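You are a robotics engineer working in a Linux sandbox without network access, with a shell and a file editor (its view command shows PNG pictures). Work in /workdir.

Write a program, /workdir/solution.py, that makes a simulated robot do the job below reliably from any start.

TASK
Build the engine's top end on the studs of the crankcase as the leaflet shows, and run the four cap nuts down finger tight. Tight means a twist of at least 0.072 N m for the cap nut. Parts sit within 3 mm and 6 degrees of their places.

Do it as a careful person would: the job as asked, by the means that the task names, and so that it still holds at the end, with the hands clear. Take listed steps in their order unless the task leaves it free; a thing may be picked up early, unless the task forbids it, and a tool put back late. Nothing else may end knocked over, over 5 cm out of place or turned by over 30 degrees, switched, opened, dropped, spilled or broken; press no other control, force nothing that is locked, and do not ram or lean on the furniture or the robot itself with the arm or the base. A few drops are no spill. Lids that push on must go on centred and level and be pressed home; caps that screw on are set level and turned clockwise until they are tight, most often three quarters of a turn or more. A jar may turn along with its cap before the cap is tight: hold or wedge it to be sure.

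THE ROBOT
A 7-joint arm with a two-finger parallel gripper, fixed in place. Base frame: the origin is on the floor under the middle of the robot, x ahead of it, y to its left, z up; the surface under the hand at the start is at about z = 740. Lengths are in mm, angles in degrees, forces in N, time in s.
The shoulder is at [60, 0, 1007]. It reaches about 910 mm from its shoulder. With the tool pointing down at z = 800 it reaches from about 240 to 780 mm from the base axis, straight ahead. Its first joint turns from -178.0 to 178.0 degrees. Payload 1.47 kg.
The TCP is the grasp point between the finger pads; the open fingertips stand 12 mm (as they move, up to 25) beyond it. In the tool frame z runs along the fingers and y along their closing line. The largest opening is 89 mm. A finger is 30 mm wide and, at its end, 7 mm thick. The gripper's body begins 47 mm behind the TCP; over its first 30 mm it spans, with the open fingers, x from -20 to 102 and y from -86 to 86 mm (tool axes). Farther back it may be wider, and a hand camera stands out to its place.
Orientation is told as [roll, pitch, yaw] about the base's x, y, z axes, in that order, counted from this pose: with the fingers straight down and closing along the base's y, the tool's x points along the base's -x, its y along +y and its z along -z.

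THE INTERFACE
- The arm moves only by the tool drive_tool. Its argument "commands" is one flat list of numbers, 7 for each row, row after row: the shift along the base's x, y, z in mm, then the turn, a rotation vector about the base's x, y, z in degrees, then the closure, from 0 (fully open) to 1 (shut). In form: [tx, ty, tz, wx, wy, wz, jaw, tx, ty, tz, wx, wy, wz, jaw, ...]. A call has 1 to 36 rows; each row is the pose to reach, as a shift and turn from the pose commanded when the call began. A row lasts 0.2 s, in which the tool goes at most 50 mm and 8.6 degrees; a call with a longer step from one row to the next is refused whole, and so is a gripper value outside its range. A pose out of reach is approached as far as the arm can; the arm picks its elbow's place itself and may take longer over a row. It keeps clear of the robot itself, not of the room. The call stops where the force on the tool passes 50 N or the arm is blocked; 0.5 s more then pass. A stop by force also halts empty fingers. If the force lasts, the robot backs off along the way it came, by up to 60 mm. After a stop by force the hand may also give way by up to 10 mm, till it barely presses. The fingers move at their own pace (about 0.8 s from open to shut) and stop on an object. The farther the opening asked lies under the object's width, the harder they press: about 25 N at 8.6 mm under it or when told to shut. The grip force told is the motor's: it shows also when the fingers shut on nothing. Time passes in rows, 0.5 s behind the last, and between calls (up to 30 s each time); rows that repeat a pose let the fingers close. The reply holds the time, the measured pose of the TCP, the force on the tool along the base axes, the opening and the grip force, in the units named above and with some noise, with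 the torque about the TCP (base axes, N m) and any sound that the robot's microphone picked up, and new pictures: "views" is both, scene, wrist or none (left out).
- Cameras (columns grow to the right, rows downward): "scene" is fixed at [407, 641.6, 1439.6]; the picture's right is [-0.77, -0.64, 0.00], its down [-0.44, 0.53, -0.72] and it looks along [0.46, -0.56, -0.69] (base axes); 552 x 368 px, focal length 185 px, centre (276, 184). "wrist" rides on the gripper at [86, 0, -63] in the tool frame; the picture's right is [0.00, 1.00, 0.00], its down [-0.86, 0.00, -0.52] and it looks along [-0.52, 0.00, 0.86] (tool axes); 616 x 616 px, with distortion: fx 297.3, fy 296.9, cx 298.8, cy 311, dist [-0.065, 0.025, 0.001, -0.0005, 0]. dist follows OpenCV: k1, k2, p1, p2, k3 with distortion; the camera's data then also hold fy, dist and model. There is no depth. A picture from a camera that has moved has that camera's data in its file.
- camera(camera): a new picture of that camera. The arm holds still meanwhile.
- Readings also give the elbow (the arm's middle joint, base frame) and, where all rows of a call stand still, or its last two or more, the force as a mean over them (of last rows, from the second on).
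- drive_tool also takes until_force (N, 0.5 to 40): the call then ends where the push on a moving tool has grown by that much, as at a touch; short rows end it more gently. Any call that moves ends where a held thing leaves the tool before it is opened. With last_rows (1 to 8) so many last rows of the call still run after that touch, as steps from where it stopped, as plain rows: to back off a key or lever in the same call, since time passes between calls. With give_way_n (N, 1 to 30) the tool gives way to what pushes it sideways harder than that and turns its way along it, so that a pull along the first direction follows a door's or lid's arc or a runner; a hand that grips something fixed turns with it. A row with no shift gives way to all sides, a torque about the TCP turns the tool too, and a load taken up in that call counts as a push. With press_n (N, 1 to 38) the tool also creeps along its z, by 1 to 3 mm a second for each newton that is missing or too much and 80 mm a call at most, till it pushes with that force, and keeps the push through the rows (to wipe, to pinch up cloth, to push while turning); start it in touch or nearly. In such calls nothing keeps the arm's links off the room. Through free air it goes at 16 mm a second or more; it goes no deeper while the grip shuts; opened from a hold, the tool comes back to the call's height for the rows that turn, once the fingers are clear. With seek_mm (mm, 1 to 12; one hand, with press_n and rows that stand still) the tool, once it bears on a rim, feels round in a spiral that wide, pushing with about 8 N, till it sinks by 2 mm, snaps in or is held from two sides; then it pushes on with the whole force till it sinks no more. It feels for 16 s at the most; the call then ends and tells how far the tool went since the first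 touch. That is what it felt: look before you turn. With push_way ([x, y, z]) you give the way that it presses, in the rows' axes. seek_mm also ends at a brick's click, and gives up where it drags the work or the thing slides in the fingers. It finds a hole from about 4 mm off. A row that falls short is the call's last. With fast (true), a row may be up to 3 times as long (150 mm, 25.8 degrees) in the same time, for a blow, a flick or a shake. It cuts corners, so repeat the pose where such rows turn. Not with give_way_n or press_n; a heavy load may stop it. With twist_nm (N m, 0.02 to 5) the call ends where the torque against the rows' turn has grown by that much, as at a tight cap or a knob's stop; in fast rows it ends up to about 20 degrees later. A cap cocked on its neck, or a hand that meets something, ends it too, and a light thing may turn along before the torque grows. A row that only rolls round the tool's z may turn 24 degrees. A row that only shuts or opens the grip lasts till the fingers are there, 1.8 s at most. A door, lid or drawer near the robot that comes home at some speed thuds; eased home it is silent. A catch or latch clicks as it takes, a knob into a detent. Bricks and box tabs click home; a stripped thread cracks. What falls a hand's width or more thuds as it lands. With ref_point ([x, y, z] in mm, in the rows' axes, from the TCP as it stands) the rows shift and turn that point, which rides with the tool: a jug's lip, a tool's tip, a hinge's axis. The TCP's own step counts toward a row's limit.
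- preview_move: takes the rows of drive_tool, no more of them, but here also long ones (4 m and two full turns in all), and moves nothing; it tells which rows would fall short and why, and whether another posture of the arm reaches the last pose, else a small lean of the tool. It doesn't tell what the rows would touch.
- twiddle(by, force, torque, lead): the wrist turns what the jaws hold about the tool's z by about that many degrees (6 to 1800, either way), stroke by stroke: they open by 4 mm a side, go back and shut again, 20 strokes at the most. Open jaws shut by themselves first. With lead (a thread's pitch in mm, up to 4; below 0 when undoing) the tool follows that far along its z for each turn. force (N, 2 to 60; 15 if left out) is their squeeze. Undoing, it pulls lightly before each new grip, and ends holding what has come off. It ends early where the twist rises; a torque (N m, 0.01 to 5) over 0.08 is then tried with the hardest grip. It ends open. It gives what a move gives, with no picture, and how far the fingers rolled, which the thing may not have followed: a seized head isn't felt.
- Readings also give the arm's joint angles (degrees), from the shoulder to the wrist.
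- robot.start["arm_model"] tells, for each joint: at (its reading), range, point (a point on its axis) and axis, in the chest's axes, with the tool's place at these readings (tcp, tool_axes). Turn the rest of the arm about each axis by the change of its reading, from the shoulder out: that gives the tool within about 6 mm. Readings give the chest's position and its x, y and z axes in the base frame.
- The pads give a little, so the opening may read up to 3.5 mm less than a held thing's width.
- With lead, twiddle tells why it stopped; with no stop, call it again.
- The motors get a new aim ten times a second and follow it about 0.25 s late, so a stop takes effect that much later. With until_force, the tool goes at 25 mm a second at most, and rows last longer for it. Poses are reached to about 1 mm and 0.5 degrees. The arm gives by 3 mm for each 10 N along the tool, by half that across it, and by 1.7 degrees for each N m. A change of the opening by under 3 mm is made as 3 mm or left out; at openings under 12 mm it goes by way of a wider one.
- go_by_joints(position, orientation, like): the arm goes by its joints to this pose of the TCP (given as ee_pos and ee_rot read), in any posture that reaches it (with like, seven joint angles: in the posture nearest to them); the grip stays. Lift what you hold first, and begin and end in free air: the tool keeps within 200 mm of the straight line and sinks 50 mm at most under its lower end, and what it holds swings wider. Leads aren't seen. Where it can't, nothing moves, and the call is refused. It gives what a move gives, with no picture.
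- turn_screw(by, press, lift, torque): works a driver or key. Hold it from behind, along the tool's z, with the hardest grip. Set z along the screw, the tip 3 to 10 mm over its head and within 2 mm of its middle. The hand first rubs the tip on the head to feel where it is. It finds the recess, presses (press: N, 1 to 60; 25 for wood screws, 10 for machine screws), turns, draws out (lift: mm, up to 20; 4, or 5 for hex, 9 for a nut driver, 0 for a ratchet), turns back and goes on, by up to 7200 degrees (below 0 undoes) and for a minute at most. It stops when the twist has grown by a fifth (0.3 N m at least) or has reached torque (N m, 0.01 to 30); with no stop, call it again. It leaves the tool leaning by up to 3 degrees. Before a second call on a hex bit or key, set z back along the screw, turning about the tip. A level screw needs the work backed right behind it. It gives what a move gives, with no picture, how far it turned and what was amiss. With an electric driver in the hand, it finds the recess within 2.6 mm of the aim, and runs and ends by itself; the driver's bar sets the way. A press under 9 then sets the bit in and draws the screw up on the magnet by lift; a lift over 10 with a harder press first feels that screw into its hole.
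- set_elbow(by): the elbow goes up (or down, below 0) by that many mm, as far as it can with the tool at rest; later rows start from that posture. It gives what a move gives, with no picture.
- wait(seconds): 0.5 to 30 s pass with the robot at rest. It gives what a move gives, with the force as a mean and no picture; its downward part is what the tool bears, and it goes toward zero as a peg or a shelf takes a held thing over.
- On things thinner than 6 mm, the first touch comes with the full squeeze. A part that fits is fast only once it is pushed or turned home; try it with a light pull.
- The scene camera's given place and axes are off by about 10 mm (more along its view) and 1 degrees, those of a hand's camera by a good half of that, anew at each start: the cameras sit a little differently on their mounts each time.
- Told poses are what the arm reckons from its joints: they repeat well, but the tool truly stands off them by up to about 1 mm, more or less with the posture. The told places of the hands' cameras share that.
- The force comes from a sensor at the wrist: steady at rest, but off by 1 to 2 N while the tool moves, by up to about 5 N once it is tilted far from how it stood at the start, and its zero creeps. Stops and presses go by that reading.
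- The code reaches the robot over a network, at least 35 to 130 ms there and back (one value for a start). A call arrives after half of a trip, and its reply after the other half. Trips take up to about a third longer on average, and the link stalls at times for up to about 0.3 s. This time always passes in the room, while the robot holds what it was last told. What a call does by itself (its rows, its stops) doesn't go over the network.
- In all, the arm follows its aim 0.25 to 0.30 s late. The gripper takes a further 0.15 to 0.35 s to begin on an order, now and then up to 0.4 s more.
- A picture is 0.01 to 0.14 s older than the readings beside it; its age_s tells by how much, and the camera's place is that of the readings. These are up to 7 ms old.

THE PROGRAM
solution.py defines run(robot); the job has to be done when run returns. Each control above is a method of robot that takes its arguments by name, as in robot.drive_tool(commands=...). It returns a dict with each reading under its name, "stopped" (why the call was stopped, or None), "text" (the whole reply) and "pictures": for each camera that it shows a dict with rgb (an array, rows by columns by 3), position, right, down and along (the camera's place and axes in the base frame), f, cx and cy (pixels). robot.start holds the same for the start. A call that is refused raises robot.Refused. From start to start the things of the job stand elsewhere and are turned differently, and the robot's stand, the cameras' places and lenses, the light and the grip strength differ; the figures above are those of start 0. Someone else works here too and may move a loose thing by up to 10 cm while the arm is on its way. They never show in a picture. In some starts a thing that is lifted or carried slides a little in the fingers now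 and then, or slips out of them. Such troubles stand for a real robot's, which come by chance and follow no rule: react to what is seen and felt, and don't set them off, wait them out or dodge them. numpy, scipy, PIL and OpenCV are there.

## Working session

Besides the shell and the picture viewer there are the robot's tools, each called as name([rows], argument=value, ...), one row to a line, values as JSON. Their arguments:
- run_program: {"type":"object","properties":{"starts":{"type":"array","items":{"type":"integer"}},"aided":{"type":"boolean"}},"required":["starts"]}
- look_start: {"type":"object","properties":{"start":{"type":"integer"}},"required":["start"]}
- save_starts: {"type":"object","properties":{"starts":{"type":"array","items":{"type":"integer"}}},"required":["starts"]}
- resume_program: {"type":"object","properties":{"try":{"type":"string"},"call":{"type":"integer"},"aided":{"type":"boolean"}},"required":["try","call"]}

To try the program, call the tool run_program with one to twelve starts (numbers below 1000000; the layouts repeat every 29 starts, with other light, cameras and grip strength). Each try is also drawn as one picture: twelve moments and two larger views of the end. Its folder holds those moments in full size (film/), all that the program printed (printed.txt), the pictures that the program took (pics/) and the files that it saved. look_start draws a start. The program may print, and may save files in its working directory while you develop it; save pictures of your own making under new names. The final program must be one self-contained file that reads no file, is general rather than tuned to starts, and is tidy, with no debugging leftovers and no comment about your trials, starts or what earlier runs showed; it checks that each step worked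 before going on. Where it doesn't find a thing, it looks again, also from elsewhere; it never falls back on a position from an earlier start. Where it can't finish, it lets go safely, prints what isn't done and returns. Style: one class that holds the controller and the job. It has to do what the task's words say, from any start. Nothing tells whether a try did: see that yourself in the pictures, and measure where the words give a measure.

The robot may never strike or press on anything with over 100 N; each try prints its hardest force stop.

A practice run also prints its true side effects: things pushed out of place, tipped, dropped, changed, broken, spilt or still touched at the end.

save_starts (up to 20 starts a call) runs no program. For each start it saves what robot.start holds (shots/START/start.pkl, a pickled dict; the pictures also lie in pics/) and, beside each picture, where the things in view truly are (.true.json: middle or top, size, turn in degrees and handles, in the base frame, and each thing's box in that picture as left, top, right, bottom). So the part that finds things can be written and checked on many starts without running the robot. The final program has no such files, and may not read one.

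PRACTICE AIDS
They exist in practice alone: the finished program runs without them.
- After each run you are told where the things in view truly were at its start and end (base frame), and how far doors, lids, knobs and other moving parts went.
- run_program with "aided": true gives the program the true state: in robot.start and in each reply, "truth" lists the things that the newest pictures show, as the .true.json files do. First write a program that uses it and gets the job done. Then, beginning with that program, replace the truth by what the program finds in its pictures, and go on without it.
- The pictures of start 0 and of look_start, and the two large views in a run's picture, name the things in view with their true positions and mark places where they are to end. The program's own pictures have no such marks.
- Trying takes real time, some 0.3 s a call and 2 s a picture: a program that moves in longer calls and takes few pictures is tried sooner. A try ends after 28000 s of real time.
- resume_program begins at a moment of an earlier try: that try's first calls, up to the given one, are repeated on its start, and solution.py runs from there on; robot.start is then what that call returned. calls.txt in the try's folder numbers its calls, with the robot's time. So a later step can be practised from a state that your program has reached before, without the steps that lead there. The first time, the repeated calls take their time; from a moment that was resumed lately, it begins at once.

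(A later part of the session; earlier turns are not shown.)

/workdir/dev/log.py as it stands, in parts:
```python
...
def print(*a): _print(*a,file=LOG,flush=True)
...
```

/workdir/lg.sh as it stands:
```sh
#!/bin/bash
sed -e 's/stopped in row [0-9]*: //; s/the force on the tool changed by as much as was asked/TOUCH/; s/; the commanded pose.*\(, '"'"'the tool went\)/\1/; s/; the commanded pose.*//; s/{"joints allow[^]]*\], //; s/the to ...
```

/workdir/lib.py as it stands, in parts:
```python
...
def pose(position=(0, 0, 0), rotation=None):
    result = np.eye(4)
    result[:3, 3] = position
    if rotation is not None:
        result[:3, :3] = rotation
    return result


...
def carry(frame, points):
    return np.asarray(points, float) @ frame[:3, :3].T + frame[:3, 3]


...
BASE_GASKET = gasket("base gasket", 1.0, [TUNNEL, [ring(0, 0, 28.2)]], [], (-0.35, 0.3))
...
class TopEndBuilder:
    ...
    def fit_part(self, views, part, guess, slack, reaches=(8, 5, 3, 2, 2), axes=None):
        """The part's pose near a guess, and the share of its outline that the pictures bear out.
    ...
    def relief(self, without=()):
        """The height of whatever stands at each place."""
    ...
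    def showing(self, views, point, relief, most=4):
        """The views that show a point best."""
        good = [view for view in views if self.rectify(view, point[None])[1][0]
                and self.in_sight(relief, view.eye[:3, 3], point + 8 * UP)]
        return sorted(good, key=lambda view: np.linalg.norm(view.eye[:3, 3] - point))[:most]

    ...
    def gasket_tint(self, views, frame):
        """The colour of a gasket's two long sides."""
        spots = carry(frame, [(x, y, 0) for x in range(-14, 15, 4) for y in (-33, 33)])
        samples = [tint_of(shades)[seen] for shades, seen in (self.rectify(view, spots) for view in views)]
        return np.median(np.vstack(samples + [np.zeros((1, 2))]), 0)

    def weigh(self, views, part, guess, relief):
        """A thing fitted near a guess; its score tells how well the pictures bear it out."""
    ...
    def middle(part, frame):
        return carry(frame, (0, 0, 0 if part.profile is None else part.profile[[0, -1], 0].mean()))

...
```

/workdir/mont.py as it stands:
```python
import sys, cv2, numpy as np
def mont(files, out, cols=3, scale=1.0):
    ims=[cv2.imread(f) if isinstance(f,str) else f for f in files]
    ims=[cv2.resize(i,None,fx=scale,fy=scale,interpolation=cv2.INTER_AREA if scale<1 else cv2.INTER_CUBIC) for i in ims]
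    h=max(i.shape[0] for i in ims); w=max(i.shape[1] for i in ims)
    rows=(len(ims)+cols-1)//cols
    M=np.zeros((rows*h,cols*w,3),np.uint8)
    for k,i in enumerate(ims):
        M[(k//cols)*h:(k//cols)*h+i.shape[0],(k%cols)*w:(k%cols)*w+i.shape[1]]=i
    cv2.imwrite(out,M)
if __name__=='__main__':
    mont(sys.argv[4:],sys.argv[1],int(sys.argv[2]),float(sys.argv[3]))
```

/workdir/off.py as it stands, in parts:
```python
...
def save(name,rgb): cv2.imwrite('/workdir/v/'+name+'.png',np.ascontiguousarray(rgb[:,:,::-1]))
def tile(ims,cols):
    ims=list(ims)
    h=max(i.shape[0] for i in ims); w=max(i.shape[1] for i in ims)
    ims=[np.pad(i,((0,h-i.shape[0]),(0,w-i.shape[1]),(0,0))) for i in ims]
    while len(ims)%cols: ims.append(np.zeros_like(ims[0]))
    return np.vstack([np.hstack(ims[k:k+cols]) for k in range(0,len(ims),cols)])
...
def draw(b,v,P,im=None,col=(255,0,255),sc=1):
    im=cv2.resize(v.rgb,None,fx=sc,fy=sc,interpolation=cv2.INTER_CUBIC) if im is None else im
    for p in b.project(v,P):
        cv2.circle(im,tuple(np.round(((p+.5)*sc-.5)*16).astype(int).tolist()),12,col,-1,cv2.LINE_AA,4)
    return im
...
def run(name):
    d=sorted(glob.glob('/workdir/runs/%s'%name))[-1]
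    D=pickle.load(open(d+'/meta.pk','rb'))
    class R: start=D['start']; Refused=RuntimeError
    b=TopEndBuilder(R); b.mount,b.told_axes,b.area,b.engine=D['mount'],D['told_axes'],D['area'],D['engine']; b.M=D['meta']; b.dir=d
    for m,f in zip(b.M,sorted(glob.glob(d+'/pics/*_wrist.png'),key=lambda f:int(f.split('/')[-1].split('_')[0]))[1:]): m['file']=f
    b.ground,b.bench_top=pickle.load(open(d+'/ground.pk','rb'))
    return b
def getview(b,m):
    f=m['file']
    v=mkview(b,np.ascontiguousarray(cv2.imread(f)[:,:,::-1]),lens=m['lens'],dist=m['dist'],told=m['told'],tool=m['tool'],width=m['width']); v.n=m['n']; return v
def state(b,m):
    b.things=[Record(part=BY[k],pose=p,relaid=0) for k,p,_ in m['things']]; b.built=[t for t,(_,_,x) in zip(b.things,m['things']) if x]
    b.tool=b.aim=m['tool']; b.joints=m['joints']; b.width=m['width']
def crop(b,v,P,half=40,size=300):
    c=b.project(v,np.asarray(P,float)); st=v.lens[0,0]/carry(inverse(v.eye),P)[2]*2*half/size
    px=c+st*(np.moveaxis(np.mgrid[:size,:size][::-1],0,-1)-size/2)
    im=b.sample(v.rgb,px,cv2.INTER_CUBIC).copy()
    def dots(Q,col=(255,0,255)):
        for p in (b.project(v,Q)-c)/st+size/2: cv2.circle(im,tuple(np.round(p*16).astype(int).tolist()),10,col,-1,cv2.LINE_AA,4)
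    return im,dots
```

```bash
cd /workdir; for n in 14 17; do echo "#### $n"; ./lg.sh runs/033_start$n/log.txt | cut -c1-125 | grep -v "stock" | head -48; done
```

```text
#### 14
  89 cal 2836
  89 engine [479.9 400.  840. ] -90.05
  89 == dowel #42 real 282
 133   locate dowel [-69, 105, 0] r704 moved 0.1 e [ 0.2  0.3 -0.2] tilt 0/0
 133   take dowel lean -40 roll 0 open 23 cost 4.7 seat
 153   confirm 0.73 [ 0.6 -0.6 -0. ] e [ 0.2  0.3 -0.2] tilt 0/0
 161   held w9.9
 166   inspect [0. 0. 0.] [0. 0. 0.] e [-0.3  0.  -0.6] tilt 0/0
 175   lowered to -0.4 [ 0.  -0.1  0. ]
 192   fitted 0.51 [  0.   0. 145.] tilt 0.0
 192   sits False e [-0.   0.1  0. ] tilt 1/0
the dowel has stuck over its seat; trying again
 192   take dowel lean 36 roll 0 open 23 cost 6.3 seat
the dowel does not come free; trying again
 274   take dowel lean -0 roll 0 open 23 cost 9.0 seat
the dowel does not come free; trying again
 389   take dowel lean -0 roll 0 open 23 cost 9.0 seat
the dowel does not come free; trying again
 487   take dowel lean -0 roll 0 open 23 cost 9.0 seat
the dowel does not come free; trying again
 597   take dowel lean -0 roll 0 open 23 cost 10.0 PARK
the dowel does not come free; trying again
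 706   take dowel lean -0 roll 0 open 23 cost 10.0 PARK
the dowel does not come free; trying again
 820   take dowel lean -0 roll 0 open 23 cost 10.0 PARK
the dowel does not come free; trying again
 930   take dowel lean -0 roll 0 open 23 cost 10.0 PARK
the dowel does not come free; trying again
1049   take dowel lean -0 roll 0 open 23 cost 10.0 PARK
the dowel does not come free; trying again
1150   take dowel lean -24 roll 0 open 23 cost 6.6 seat
the dowel does not come free; trying again
1267   take dowel lean -0 roll 0 open 23 cost 10.1 PARK
the dowel does not come free; trying again
1378   take dowel lean -0 roll 0 open 23 cost 10.2 PARK
the dowel does not come free; trying again
1490   take dowel lean 12 roll 0 open 23 cost 10.3 seat
the dowel does not come free; trying again
Stopped: the dowel does not come free. Not fitted: dowel, dowel, base gasket, barrel, dowel, dowel, fire ring gasket, head, c
real 1867 cpu 468 MB 330
#### 17
  87 cal 2998
  87 engine [622.  197.4 840. ] -44.97
  87 == dowel #42 real 285
 126   locate dowel [-163, -38, 0] r500 moved 0.8 e [-0.8  0.6 -0.1] tilt 0/1
 126   take dowel lean -0 roll 0 open 23 cost 5.9 seat
 140   confirm 0.63 [ 0.2  0.  -0.2] e [-0.8  0.6 -0.1] tilt 0/1
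 147   held w10.0
 154   inspect [0. 0. 0.] [0. 0. 0.] e [-0.3  1.1 -0.3] tilt 1/0
 160   lowered to -0.0 [-0.2  0.3  0. ]
 172   fitted 0.28 [ 0.  0. 61.] tilt 0.0
 178   fitted 0.34 [0. 0. 0.] tilt 0.0
 186   fitted 0.23 [  0.   0. 149.] tilt 0.0
 199   fitted 0.24 [  0.   0. 156.] tilt 0.0
the dowel is not seen on the engine; trying again
 290   locate dowel [119, -29, 0] r636 moved 0.7 e [-0.   1.6 -0. ] tilt 0/1
 290   take dowel lean -0 roll 0 open 23 cost 6.3 seat
 306   confirm 0.70 [ 0.  -0.4 -0. ] e [-0.   1.6 -0. ] tilt 0/1
 314   held w10.0
 321   inspect [0. 0. 0.] [0. 0. 0.] e [-0.2  0.7  0.1] tilt 1/0
 329   lowered to -0.5 [-0.1  0.4 -0.1]
 342   fitted 0.63 [ 0.  0. 15.] tilt 0.0
 342   sits False e [-0.2  0.3  0. ] tilt 2/0
the dowel has stuck over its seat; trying again
the dowel can't be got at; trying again
the dowel can't be got at; trying again
the dowel can't be got at; trying again
the dowel can't be got at; trying again
the dowel can't be got at; trying again
the dowel can't be got at; trying again
the dowel can't be got at; trying again
the dowel can't be got at; trying again
the dowel can't be got at; trying again
the dowel can't be got at; trying again
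the dowel can't be got at; trying again
the dowel can't be got at; trying again
Stopped: the dowel can't be got at. Not fitted: dowel, dowel, base gasket, barrel, dowel, dowel, fire ring gasket, head, cams
real 1546 cpu 397 MB 331
```

```bash
cd /workdir; cat > /tmp/a.py <<'E'
from off import *
b=run('033_start5')
L=[m for m in b.M if m['tag']=='locate' and m['info'][0]=='base gasket'][:3]
ims=[]
V=[getview(b,m) for m in L]
state(b,L[0])
t=[t for t in b.things if t.part is BASE_GASKET][0]
print(t.pose[:3,3],[q for q in L[0]['truth'] if q['name']=='base gasket'])
for v in V:
    ims.append(draw(b,v,carry(t.pose,t.part.lines[:,:3])))
    print(v.eye[:3,3])
save('a',tile(ims,3))
for k in (0,1):
    vs=V[k:k+2]
    rel=b.relief([t])
    print(len(b.showing(vs,b.middle(t.part,t.pose),rel)))
    w=b.weigh(vs,t.part,t.pose,rel); print(w.score,b.gasket_tint(vs,w.pose),b.fit_part(vs,t.part,t.pose,(3, 3, 1.5, 1, 1, 4))[1])
E
python3 /tmp/a.py 2>&1 || PYTHONPATH=. python3 /tmp/a.py
```

```text
[328.09 642.18 752.61] [{'name': 'base gasket', 'centre': [329.0, 654.0, 753.0], 'size': [101.0, 74.0, 1.0], 'yaw': -93.0, 'tilt': 0, 'foot_top_z': [752.0, 753.0]}]
[431.54 670.59 939.4 ]
[356.25 538.87 938.94]
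[224.7  614.44 938.76]
0
0.8922323573998591 [-0.37  0.3 ] 0.8922323573998591
0
0.9028512333216292 [-0.38  0.3 ] 0.9028512333216292
```

View /workdir/v/a.png

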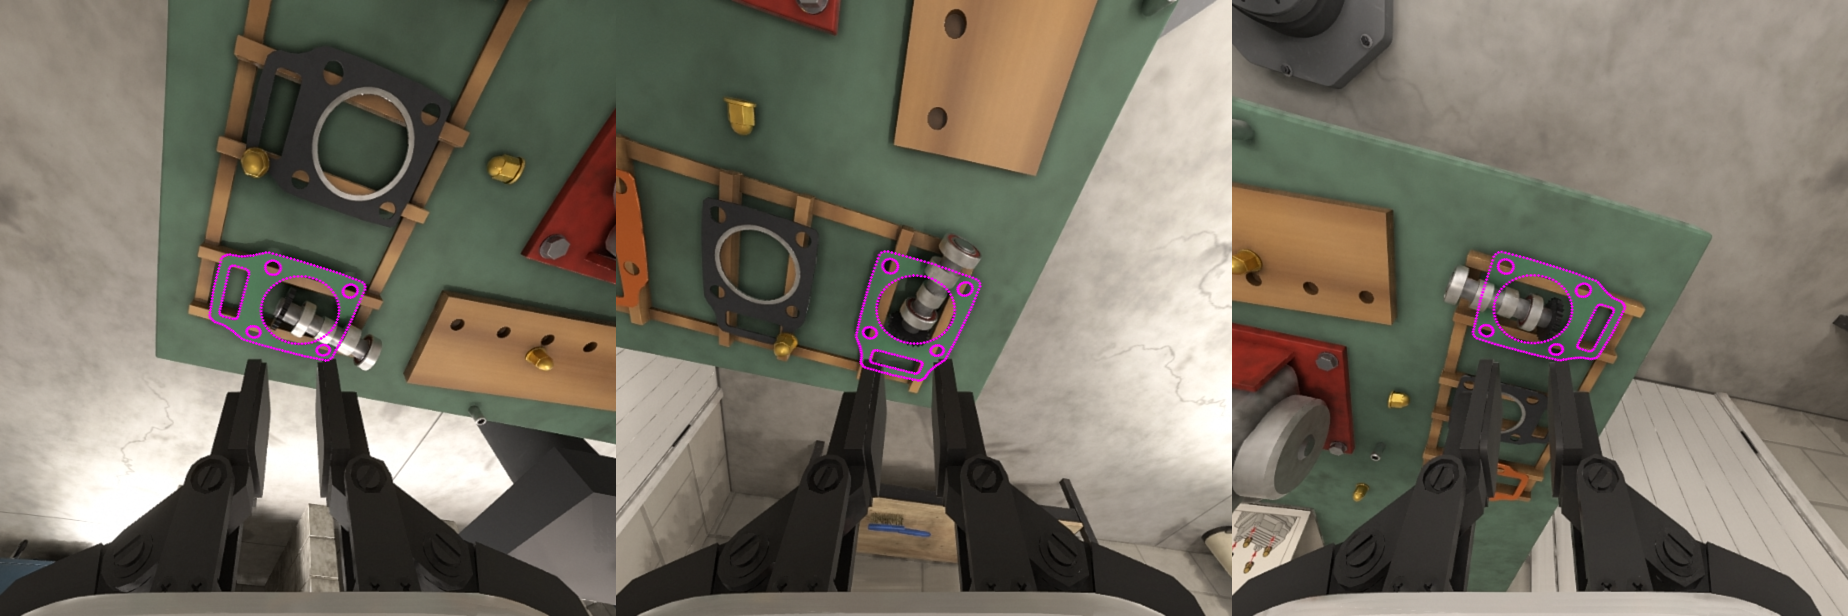

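```bash
cd /workdir; tail -8 off.py; cat > /tmp/a.py <<'E'
from off import *
ims=[]
for n in (14,17,5,18,2):
    b=run('033_start%d'%n)
    L=[m for m in b.M if m['tag']=='sits' and m['info'][0]=='dowel'][:7]
    row=[]
    for m in L:
        v=getview(b,m); seat=m['info'][1]
        row.append(crop(b,v,carry(seat,(0,0,14)),22,220))
    row+=[np.zeros_like(row[0])]*(7-len(row)); ims+=row
save('a',tile(ims,7))
E
PYTHONPATH=. python3 /tmp/a.py
```

```text
    b.tool=b.aim=m['tool']; b.joints=m['joints']; b.width=m['width']
def crop(b,v,P,half=40,size=300):
    c=b.project(v,np.asarray(P,float)); st=v.lens[0,0]/carry(inverse(v.eye),P)[2]*2*half/size
    px=c+st*(np.moveaxis(np.mgrid[:size,:size][::-1],0,-1)-size/2)
    im=b.sample(v.rgb,px,cv2.INTER_CUBIC).copy()
    def dots(Q,col=(255,0,255)):
        for p in (b.project(v,Q)-c)/st+size/2: cv2.circle(im,tuple(np.round(p*16).astype(int).tolist()),10,col,-1,cv2.LINE_AA,4)
    return im,dotsTraceback (most recent call last):
  File "/tmp/a.py", line 1, in <module>
    from off import *
  File "/workdir/off.py", line 2, in <module>
    from lib import *
  File "/workdir/lib.py", line 13, in <module>
    import cv2
ModuleNotFoundError: No module named 'cv2'
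```

View /workdir/v/a.png

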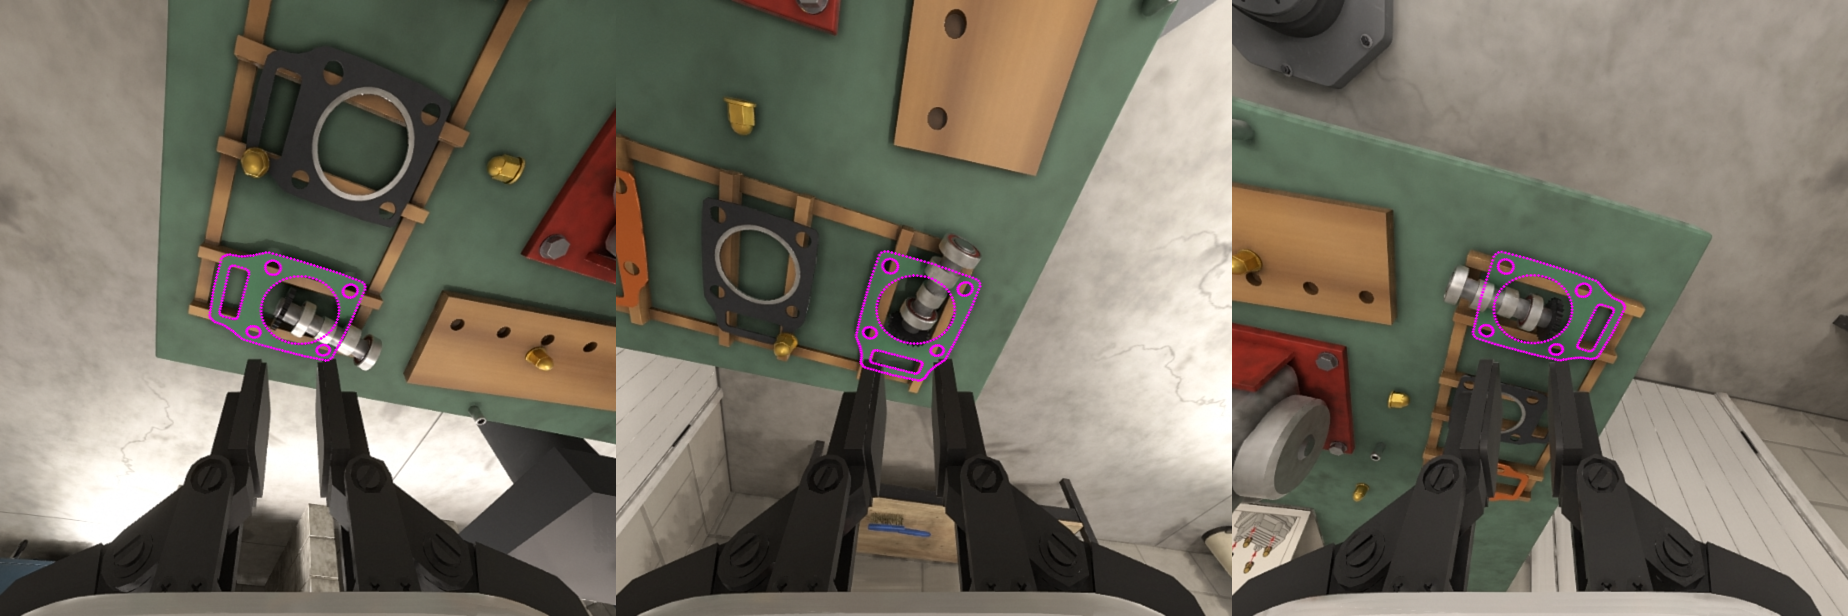

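```bash
cd /workdir; echo $PYTHONPATH; sed -i 's/carry(seat,(0,0,14)),22,220))/carry(seat,(0,0,14)),22,220)[0])/' /tmp/a.py; python3 /tmp/a.py
```

```text
(no output)
```

View /workdir/v/a.png

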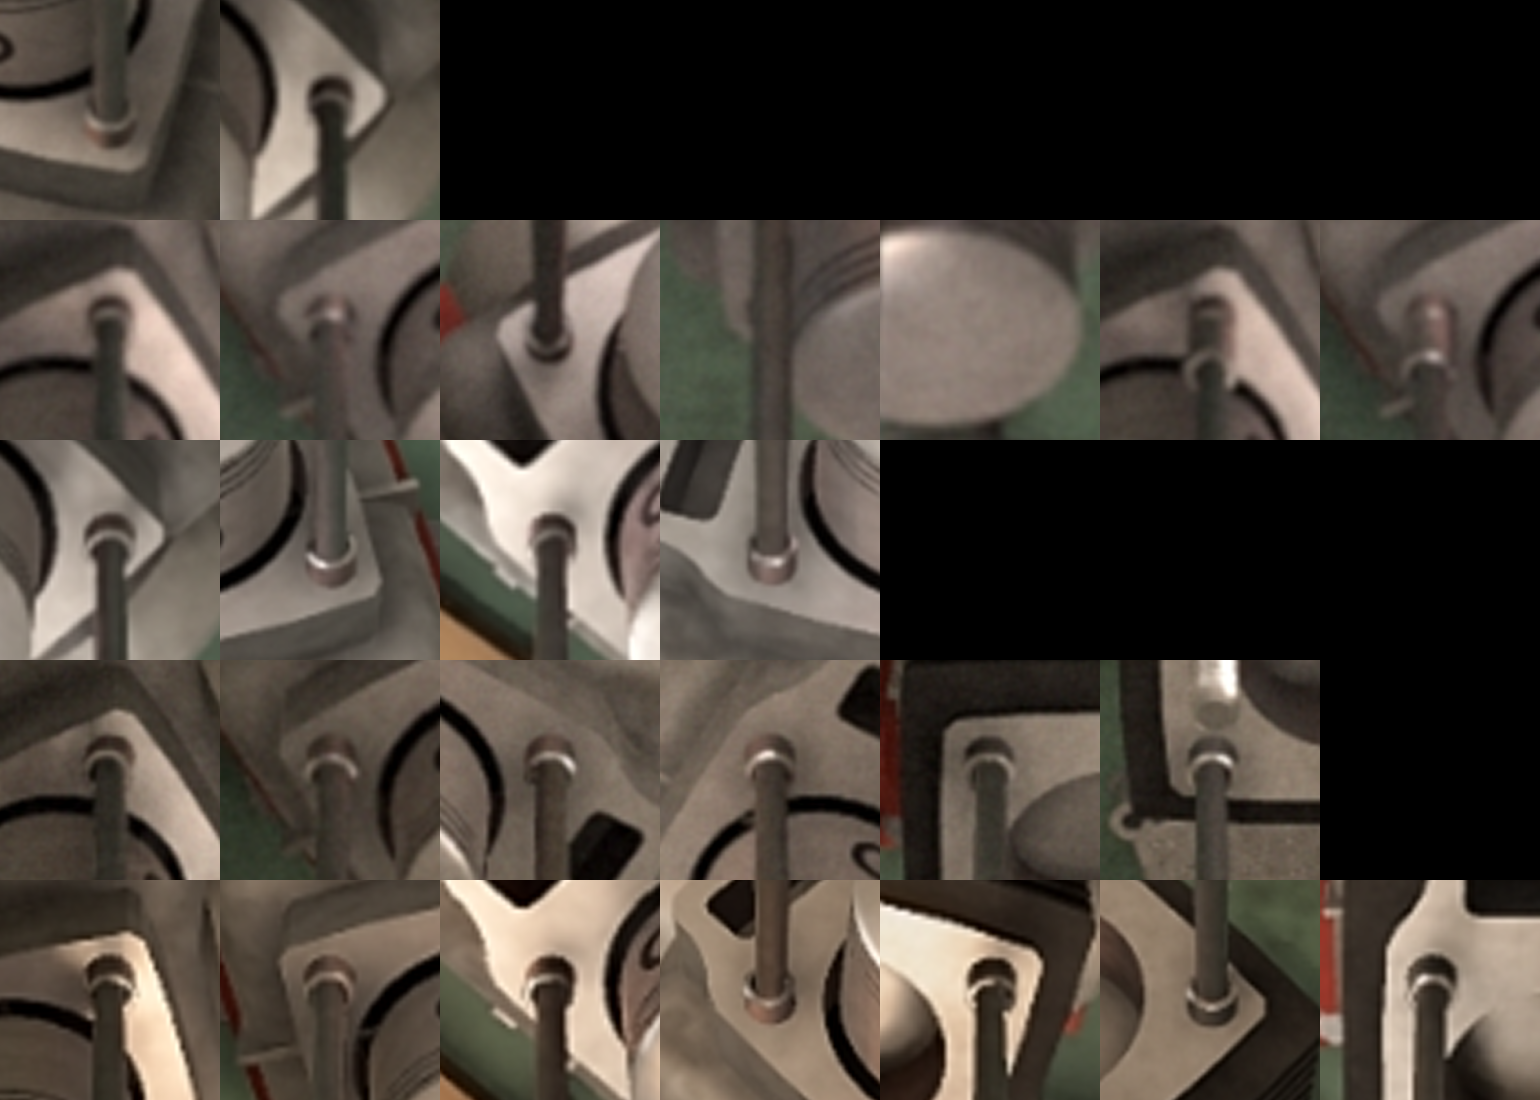

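```bash
cd /workdir; for n in 18 4; do echo "#### $n"; ./lg.sh runs/033_start$n/log.txt | cut -c1-125 | grep -v "stock" | awk '!/trying again/ || !s[$0]++' | head -75; done
```

```text
#### 18
  93 cal 2552
  93 engine [657.7  91.9 840. ] -44.94
  93 shut in dowel [-75, 51, 8] r605
 135   locate dowel [-75, 51, 8] r605 moved 0.6 e [0.5 0.4 0.1] tilt 0/1
 135   DRAG dowel [-75, 51, 8] r605 [-25.1  29.9   0. ] [ 0.  -0.4]
      #57 drive z787.8 F[0.9, -0.3, 0.2] w0.0 TOUCH
 161 == dowel #61 real 335
 184   locate dowel [220, -154, 0] r682 moved 0.6 e [-0.3 -0.   0.3] tilt 0/1
 184   take dowel lean -0 roll 0 open 23 cost 6.8 seat
 203   confirm 0.81 [ 0.3  0.3 -0.1] e [-0.3 -0.   0.3] tilt 0/1
 214   held w10.0
 222   inspect [0. 0. 0.] [0. 0. 0.] e [-0.2 -0.2 -0.6] tilt 1/0
 228   lowered to -0.6 [ 0.9 -0.1 -0.1]
 244   fitted 0.84 [0. 0. 0.] tilt 0.0
 244   sits True e [0.5 0.2 0. ] tilt 4/0
 244 == dowel #103 real 406
the dowel is not where it was seen; trying again
 368   locate dowel [50, -213, 0] r505 moved 0.6 e [ 0.6  0.4 -0. ] tilt 0/1
 368   take dowel lean -40 roll 0 open 23 cost 4.5 seat
 385   confirm 0.81 [ 0.3 -0.  -0.1] e [ 0.6  0.4 -0. ] tilt 0/1
 394   held w10.0
 400   inspect [0. 0. 0.] [0. 0. 0.] e [ 1.  -0.   0.6] tilt 1/0
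 410   lowered to +0.6 [ 0.1 -0.1  0.7]
 437   fitted 0.95 [ 0.  0. -1.] tilt 0.0
 437   sits True e [-0.1  0.5  0. ] tilt 1/0
 437 == base gasket #180 real 594
 448   locate base gasket [-252, -155, 14] r340 moved 0.5 e [-0.1 -0.1  0. ] tilt 0/0 yaw -0.4
 448   take base gasket lean 35 roll -0 open 84 cost 3.7 seat
 462   confirm 0.77 [ 0.2 -0.1  0.1] e [-0.1 -0.1  0. ] tilt 0/0 yaw -0.4
 471   held w74.0
 477   inspect [0. 0. 0.] [0. 0. 0.] e [ 0.3 -0.2 -0.5] tilt 1/0 yaw 0.0
      #207 drive z867.3 F[0.6, 0.2, 0.9] w74.0 TOUCH
      #208 drive z861.9 F[2.4, 0.2, -0.5] w74.0 it sank and bears again, or is held from two sides, 'went': [-1.2, 0.8, -5.4]
 493   lowered to -1.2 [0.2 0.  7.2]
 511   fitted 0.71 [ 0.1 -0.1 -0.2] tilt 0.2
 511   sits True e [-0.2  0.3  0.5] tilt 0/0 yaw -0.1
 511 == barrel #220 real 653
 529   locate barrel [312, -171, 76] r758 moved 0.8 e [-0.1 -0.8  0. ] tilt 0/0 yaw 0.3
 529   take barrel lean -10 roll -0 open 37 cost 5.1 seat
 543   confirm 0.99 [-0.2 -0.2  0.3] e [-0.1 -0.8  0. ] tilt 0/0 yaw 0.3
 552   held w26.5
 559   inspect [ 0.5 -0.3  2.4] [-3.6  6.7  0.9] e [ 1.8  1.2 -1.9] tilt 9/7 yaw -0.8
      #251 drive z1067.8 F[-1.0, -0.5, -6.1] w26.5 TOUCH
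      #252 drive z988.8 F[2.1, 0.9, -8.1] w26.5 None 'went': [-1.2, 0.3, -78.5]}
      #253 drive z963.5 F[1.5, 1.1, -7.0] w26.5 TOUCH
      #254 drive z931.3 F[-4.6, -1.1, -1.8] w26.8 the force on the tool passed its limit at 52 N (the readings are from after
 583   lowered to -18.7 [ 1.9  0.4 -5.3]
 597   fitted 0.91 [-0.7  0.4  0.3] tilt 0.4
 597   sits True e [-0.4  0.3  0. ] tilt 0/0 yaw -0.1
 597 == dowel #263 real 740
 713   locate dowel [-27, -201, 0] r447 moved 0.4 e [0.5 0.3 0.2] tilt 0/1
 713   take dowel lean -0 roll 0 open 23 cost 2.6 seat
 727   confirm 0.68 [ 0.2 -0.2 -0.1] e [0.5 0.3 0.2] tilt 0/1
 735   held w10.0
 740   inspect [0. 0. 0.] [0. 0. 0.] e [ 0.7 -0.1  0.4] tilt 1/0
 746   lowered to -0.4 [1.1 0.3 0.7]
 761   fitted 1.01 [0. 0. 0.] tilt 0.0
 761   sits True e [-0.9  0.2  0. ] tilt 1/0
 761 == dowel #330 real 921
no dowel is in sight; trying again
1284   locate dowel [124, -110, 0] r623 moved 26.7 
1296   locate camshaft [80, -97, 14] r595 moved 0.4 e [ 0.1 -0.2  0.6] tilt 28/93 yaw 0.2
1296   DRAG camshaft [80, -97, 14] r595 [ 26. -15.   0.] [0. 0.]
the fingertips do not find the top of the camshaft; trying again
1471   locate dowel [-210, 104, 13] r598 moved 49.3 e [126.7 -46.6  -7.5] tilt 90/0
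1471   take dowel lean -0 roll 0 open 23 cost 0.7 seat
1484   confirm 0.00 [ 0.  -0.2  0. ] 
the dowel has been moved; trying again
1572   locate dowel [125, -110, 0] r624 moved 1.6 
1582   locate camshaft [80, -98, 15] r595 moved 1.6 e [-0.3  1.1  0.1] tilt 28/90 yaw 4.2
1582   take camshaft lean 0 roll 0 open 31 cost 13.6 PARK
1594   confirm 0.17 [ 0.3  1.7 -0.7] e [-0.3  1.1  0.1] tilt 28/90 yaw 4.2
the camshaft has been moved; trying again
1682   locate dowel [-208, 93, 13] r588 moved 50.3 e [123.8 -36.2  -7.6] tilt 90/1
1682   take dowel lean -0 roll 0 open 23 cost 0.7 seat
#### 4
  90 cal 4858
  90 engine [531.   50.1 840. ] -90.06
  90 == dowel #42 real 282
 130   locate dowel [-129, -88, 0] r420 moved 0.9 e [-0.2 -1.2  0.1] tilt 0/0
 130   take dowel lean 30 roll 0 open 23 cost 4.6 seat
 153   confirm 0.57 [-0.4  0.5 -0.1] e [-0.2 -1.2  0.1] tilt 0/0
 162   held w9.9
 169   inspect [0. 0. 0.] [0. 0. 0.] e [-0.   0.3  0.6] tilt 0/0
      #75 drive z1000.1 F[-1.1, 0.3, 0.2] w9.9 TOUCH
      #76 drive z919.7 F[-3.6, 1.0, 0.9] w9.9 None {"joints allow a turn about the tool's z of": [190.0, -210.0]}
 188   lowered to -0.5 [-3.6  1.3  0.6]
 205   fitted 0.38 [ 0.  0. -1.] tilt 0.0
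 205   sits True e [ 0.1 -1.   0. ] tilt 2/0
 205 == dowel #89 real 367
 221   locate dowel [-150, 55, 0] r560 moved 0.7 e [ 0.  -0.8  0.1] tilt 0/0
 221   take dowel lean -40 roll 0 open 23 cost 4.1 seat
 242   confirm 0.00 [0.6 0.5 0. ] e [-16.9 -52.8   0.1] tilt 0/0
the dowel has been moved; trying again
 330   locate dowel [126, 61, 0] r534 moved 1.2 e [-0.6 -1.1  0.2] tilt 0/0
 330   take dowel lean -40 roll 0 open 23 cost 4.1 seat
 345   confirm 0.77 [ 0.4 -0.2  0.1] e [-0.6 -1.1  0.2] tilt 0/0
 353   held w9.9
 361   inspect [0. 0. 0.] [0. 0. 0.] e [ 0.2 -1.6 -0.4] tilt 0/0
 372   lowered to +0.8 [-1.3  0.4  2.4]
 390   fitted 0.47 [ 0.  0. -1.] tilt 0.0
 390   sits True e [ 0.1 -1.   0. ] tilt 2/0
 390 == base gasket #171 real 556
 399   locate base gasket [-253, -154, 12] r437 moved 0.8 e [-0.1 -1.1  1.3] tilt 0/1 yaw -0.5
 406   locate camshaft [-197, -87, 14] r455 moved 0.9 e [-0.1 -0.6  1.2] tilt 94/92 yaw -0.3
 406   take camshaft lean 15 roll -2 open 89 cost 13.6 PARK
 418   confirm 0.48 [-1.6 -1.  -1.7] e [-0.1 -0.6  1.2] tilt 94/92 yaw -0.3
 426   held w79.9
      #203 drive z773.8 F[-0.1, 0.4, -0.5] w79.9 TOUCH
 449   parked camshaft [426, -168, 15] r481
 470   locate base gasket [-253, -154, 13] r437 moved 0.6 e [ 0.3 -0.9  0.9] tilt 0/1 yaw -0.5
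 470   take base gasket lean 39 roll 1 open 84 cost 3.7 seat
 484   confirm 0.67 [-0.1 -1.3  0.1] e [ 0.3 -0.9  0.9] tilt 0/1 yaw -0.5
 496   held w73.9
 502   inspect [-1.5 -0.1 -3. ] [-0.2  3.3  2.6] e [ 0.9 -1.  -1.3] tilt 2/4 yaw 2.1
 512   lowered to +0.4 [-0.3  0.7  3.3]
 531   fitted 0.61 [ 0.7 -0.1  4.4] tilt 7.3
 531   sits False e [ 0.5 -1.   4.5] tilt 7/0 yaw 0.1
the base gasket has stuck over its seat; trying again
the base gasket can't be got at; trying again
Stopped: the base gasket can't be got at. Not fitted: base gasket, barrel, dowel, dowel, fire ring gasket, head, camshaft, co
real 1614 cpu 334 MB 330
```

```bash
cd /workdir; for n in 12 8; do echo "#### $n"; ./lg.sh runs/033_start$n/log.txt | cut -c1-125 | grep -v "stock\|confirm 0.[5-9]\|held w10\|inspect .0. 0. 0.. .0. 0. 0.. e .*/0$" | awk '!/trying again/ || !s[$0]++' | head -75; done
```

```text
#### 12
  92 cal 3444
  92 engine [622.4  57.2 840. ] -45.01
  92 shut in cover [147, 174, 25] r790
 142   locate cover [147, 174, 25] r789 moved 0.5 e [ 0.3  0.  -0.6] tilt 0/0 yaw 0.3
 142   DRAG cover [147, 174, 25] r789 [-84.6  30.8   0. ] [0.7 0. ]
      #61 drive z792.3 F[-0.9, -2.7, 1.6] w0.0 TOUCH
 172 == dowel #66 real 313
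 203   locate dowel [-136, -50, 0] r450 moved 0.7 e [ 0.1  0.6 -0. ] tilt 0/0
 203   take dowel lean -0 roll 0 open 23 cost 6.0 seat
 229   held w9.5
 242   lowered to -0.1 [-0.4 -0.4 -1. ]
 255   fitted 0.86 [0. 0. 1.] tilt 0.0
 255   sits True e [ 0.1 -0.5  0. ] tilt 1/0
 255 == dowel #107 real 382
 274   locate dowel [83, -78, 0] r559 moved 0.4 e [ 0.3 -0.2  0. ] tilt 0/1
 274   take dowel lean 36 roll 0 open 17 cost 8.1 seat
 319   lowered to +0.1 [-0.7 -1.8  0.8]
 335   fitted 0.46 [ 0.  0. -1.] tilt 0.0
 335   sits True e [ 0.2 -1.   0. ] tilt 4/0
 335 == base gasket #150 real 448
 349   locate base gasket [-223, -133, 13] r340 moved 0.3 e [-0.2  0.   0.3] tilt 0/0 yaw 0.3
 349   take base gasket lean 35 roll -0 open 84 cost 3.8 seat
 374   held w74.0
 380   inspect [0. 0. 0.] [0. 0. 0.] e [0.2 0.1 1.1] tilt 3/0 yaw 0.1
      #180 drive z866.4 F[-0.6, -1.4, 1.2] w74.0 TOUCH
      #181 drive z860.3 F[-1.3, -1.5, 2.0] w74.0 it sank and bears again, or is held from two sides, 'went': [0.5, 1.1, -4.6]
 398   lowered to -3.1 [-0.1 -1.1  8.2]
 416   fitted 0.64 [0.3 0.6 4.1] tilt 5.6
 416   sits False e [0.2 0.3 4.5] tilt 6/0 yaw -1.0
the base gasket has stuck over its seat; trying again
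the base gasket can't be got at; trying again
 513   swing refused
Stopped: the base gasket can't be got at. Not fitted: base gasket, barrel, dowel, dowel, fire ring gasket, head, camshaft, co
real 1543 cpu 322 MB 330
#### 8
  92 cal 3716
  92 engine [529.9  49.4 840. ] -90.22
  92 == dowel #42 real 292
 132   locate dowel [-49, 151, 0] r632 moved 0.7 e [-1.1 -0.3  0.1] tilt 0/0
 132   take dowel lean 30 roll 0 open 23 cost 4.2 seat
 168   lowered to -0.5 [-0.2  0.5  0. ]
 186   fitted 0.50 [0. 0. 2.] tilt 0.0
 186   sits True e [-0.7  0.2  0. ] tilt 2/0
 186 == dowel #80 real 386
 204   locate dowel [-140, -30, 0] r488 moved 0.4 e [-0.7  0.1 -0. ] tilt 0/1
 204   take dowel lean -0 roll 0 open 23 cost 6.1 seat
 226   held w9.6
      #108 drive z1019.8 F[-0.8, 0.3, 0.3] w9.6 TOUCH
      #109 drive z947.6 F[0.1, 0.7, 1.6] w9.6 it sank and bears again, or is held from two sides, 'went': [-0.5, 1.5, -9.6], 
 246   lowered to -2.8 [-1.2  1.2  4.5]
 270   fitted 0.63 [0. 0. 1.] tilt 0.0
 270   sits True e [-0.5  0.   0. ] tilt 1/0
 270 == base gasket #120 real 455
 280   locate base gasket [-234, -166, 14] r432 moved 1.5 e [-0.5 -0.7 -0.2] tilt 0/0 yaw -0.4
 280   take base gasket lean 35 roll 0 open 84 cost 3.7 seat
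 306   held w74.0
 312   inspect [0. 0. 0.] [0. 0. 0.] e [-1.3 -0.3 -1.2] tilt 0/0 yaw -0.0
 322   lowered to +0.1 [-0.3  0.7  0.2]
 341   fitted 0.61 [-0.3  0.6  0.8] tilt 0.7
 341   sits True e [-1.2  0.1  0.5] tilt 0/0 yaw 0.2
 341 == barrel #164 real 512
 350   locate barrel [296, -105, 77] r425 moved 0.6 e [-0.7 -0.7 -0.8] tilt 0/0 yaw -0.2
 350   take barrel lean -0 roll 0 open 37 cost 3.7 seat
 366   held w25.6
 373   inspect [-0.3  0.7  0.8] [0.3 0.1 0.5] e [0.3 0.2 0.1] tilt 0/0 yaw 0.5
      #190 drive z1055.6 F[-0.9, 0.7, -6.5] w25.6 TOUCH
      #191 drive z975.5 F[-0.7, 1.0, -7.5] w25.6 None {"joints allow a turn about the tool's z of": [80.0, -270.0]}
 393   lowered to -0.6 [ 0.5  1.7 -7.6]
 410   fitted 0.91 [-0.9  0.4  0.8] tilt 0.5
 410   sits True e [-1.7  0.1  0. ] tilt 0/0 yaw 0.2
 410 == dowel #204 real 562
 424   locate dowel [127, 131, 0] r602 moved 0.4 e [-1.2  0.5 -0.1] tilt 0/0
 424   take dowel lean -0 roll 0 open 23 cost 0.8 seat
 456   lowered to -0.6 [-0.2  0.5 -0.1]
 468   fitted 0.65 [0. 0. 1.] tilt 0.0
 468   sits True e [-1.7  0.2  0. ] tilt 2/0
 468 == dowel #241 real 606
 478   locate dowel [90, 165, 0] r633 moved 1.8 e [ 0.1  0.2 -0.1] tilt 0/2
 478   take dowel lean -0 roll 0 open 23 cost 0.7 seat
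 516   lowered to +0.2 [-0.3  0.4 -0.2]
 528   fitted 0.83 [0. 0. 1.] tilt 0.0
 528   sits True e [-1.5  0.   0. ] tilt 1/0
 528 == fire ring gasket #276 real 654
 539   locate fire ring gasket [-242, -55, 14] r522 moved 1.4 e [-0.9 -0.7 -0.2] tilt 0/0 yaw -0.2
 547   locate cap nut [-302, -61, 14] r556 moved 1.5 e [ 0.1 -0.1 -0.2] tilt 0/0
 547   take cap nut lean -0 roll 0 open 26 cost 7.0 PARK
 569   held w13.2
 595   parked cap nut [316, -148, 0] r401
 617   locate fire ring gasket [-243, -54, 14] r522 moved 0.5 e [-0.7 -1.   0. ] tilt 0/0 yaw -0.3
 617   take fire ring gasket lean -45 roll -0 open 84 cost 3.4 seat
      #340 drive z797.6 F[0.0, 0.6, -0.4] w71.2 the held thing left the tool
the fire ring gasket has left the fingers; trying again
 733   locate fire ring gasket [-246, -53, 14] r525 moved 1.4 e [-0.1 -0.5  0. ] tilt 0/0 yaw 0.1
 733   take fire ring gasket lean 35 roll 0 open 84 cost 3.4 seat
 754   held w74.0
 759   inspect [0. 0. 0.] [0. 0. 0.] e [0.  0.2 0.1] tilt 1/0 yaw 0.3
      #389 drive z931.7 F[-0.5, 0.9, 0.4] w74.0 TOUCH
      #390 drive z928.9 F[0.1, -0.2, 0.5] w74.0 it sank and bears again, or is held from two sides, 'went': [-1.3, 1.3, -2.5]
 777   lowered to +0.6 [-0.  -0.3  7.1]
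 790   fitted 0.79 [-1.   0.2  5.4] tilt 5.5
 790   sits False e [-1.2  0.1  4.2] tilt 5/0 yaw 2.2
the fire ring gasket has stuck over its seat; trying again
the fire ring gasket can't be got at; trying again
Stopped: the fire ring gasket can't be got at. Not fitted: fire ring gasket, head, camshaft, cover gasket, cover, cap nut, ca
real 1708 cpu 257 MB 348
```

```bash
cd /workdir; grep -A3 -E "^25[0-5] " runs/033_start18/moves.txt | cut -c1-330 | grep -v "^--" | grep -E "^25|stop|felt|sank|went" | head -20
```

```text
250 drive_tool 1 {} t 566.7 [633.2, 67.3, 1087.9] [-3.5, 3.3, 136.2] F [0.9, 0.2, -6.6] w 26.5 27.8 q [-1.7, 16.8, 10.6, 77.3, -3.5, 81.5, 52.5]
251 drive_tool 22 {'until_force': 5} t 568.5 [632.6, 67.6, 1067.8] [-3.3, 3.1, 136.3] F [-1.0, -0.5, -6.1] w 26.5 27.8 q [-1.7, 16.4, 10.5, 81.0, -3.4, 78.4, 52.4]
252 drive_tool 3 {'press_n': 9, 'seek_mm': 3, 'push_way': [0, 0, -1]} t 577.2 [631.7, 67.1, 988.8] [-6.3, 3.9, 135.8] F [0.63, 0.1, -5.29] w 26.5 28.1 q [-2.6, 14.2, 10.0, 97.7, -1.8, 61.0, 51.8]
253 drive_tool 8 {'until_force': 5} t 579.3 [631.6, 67.2, 963.5] [-6.7, 4.0, 135.3] F [1.5, 1.1, -7.0] w 26.5 28.7 q [-2.5, 14.8, 9.8, 101.2, -1.7, 56.5, 52.1]
254 drive_tool 3 {'press_n': 9, 'seek_mm': 3, 'push_way': [0, 0, -1]} t 582.9 [630.4, 68.7, 931.3] [-7.5, 0.8, 135.0] F [1.93, 0.41, -5.33] w 26.8 28.0 q [-3.5, 17.4, 10.1, 102.7, 1.4, 53.8, 50.1]
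255 drive_tool 1 {} t 585.6 [630.8, 68.5, 931.4] [-7.3, 1.2, 134.4] F [0.59, 0.04, -0.63] w 35.2 0.2 q [-3.2, 17.3, 9.8, 102.9, 0.8, 53.6, 51.1]
256 drive_tool 2 {} t 586.6 [630.9, 68.5, 931.5] [-7.3, 1.2, 134.4] F [0.73, 0.11, 0.46] w 35.2 0.2 q [-3.2, 17.3, 9.8, 102.9, 0.8, 53.6, 51.1]
257 drive_tool 4 {} t 588.3 [630.9, 68.5, 957.8] [-7.1, -1.0, 135.6] F [0.8, 0.2, 0.5] w 35.2 0.1 q [-4.1, 17.2, 10.2, 98.2, 2.7, 60.1, 48.8]
258 drive_tool 3 {} t 589.6 [631.3, 68.7, 1031.8] [-7.1, -1.0, 135.6] F [0.7, 0.4, 0.8] w 35.2 0.1 q [-3.8, 15.5, 10.1, 88.3, 2.8, 71.7, 49.5]
```

```bash
cd /workdir; cat > /tmp/a.py <<'E'
from off import *
ims=[]
for n,k in ((4,'base gasket'),(12,'base gasket'),(8,'fire ring gasket')):
    b=run('033_start%d'%n)
    L=[m for m in b.M if m['tag']=='inspect' and m['held'][0]==k][-1:]+[m for m in b.M if m['tag']=='sits' and m['info'][0]==k][:2]
    for m in L:
        v=getview(b,m)
        if m['tag']=='inspect': ims.append(cv2.resize(v.rgb,(480,480)))
        else: ims.append(crop(b,v,carry(m['info'][1],(-10,0,4)),65,480)[0])
    print([q for q in L[-1]['truth'] if q['name']==k],[(q['centre'],q.get('tilt'),q['size']) for q in L[-1]['truth'] if 'dowel' in q['name'] and q['centre'][2]>830],b.engine[:3,3])
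save('a',tile(ims,3))
E
python3 /tmp/a.py
```

```text
[{'name': 'base gasket', 'centre': [530.0, 62.0, 845.0], 'size': [101.0, 74.0, 1.0], 'yaw': -90.0, 'tilt': 7, 'foot_top_z': [840.0, 850.0]}] [([503.0, 78.0, 840.0], 2, [10.0, 10.0, 16.0]), ([557.0, 22.0, 840.0], 2, [10.0, 10.0, 16.0])] [531.01  50.11 840.  ]
[{'name': 'base gasket', 'centre': [614.0, 66.0, 845.0], 'size': [101.0, 74.0, 1.0], 'yaw': -46.0, 'tilt': 6, 'foot_top_z': [840.0, 849.0]}] [([583.0, 57.0, 840.0], 4, [10.0, 10.0, 16.0]), ([661.0, 56.0, 840.0], 3, [10.0, 10.0, 16.0])] [622.4   57.15 840.  ]
[{'name': 'fire ring gasket', 'centre': [530.0, 63.0, 910.0], 'size': [101.0, 74.0, 2.0], 'yaw': -88.0, 'tilt': 5, 'foot_top_z': [904.0, 916.0]}] [([557.0, 23.0, 905.0], 0, [10.0, 10.0, 16.0]), ([503.0, 78.0, 905.0], 2, [10.0, 10.0, 16.0])] [529.88  49.39 840.  ]
```

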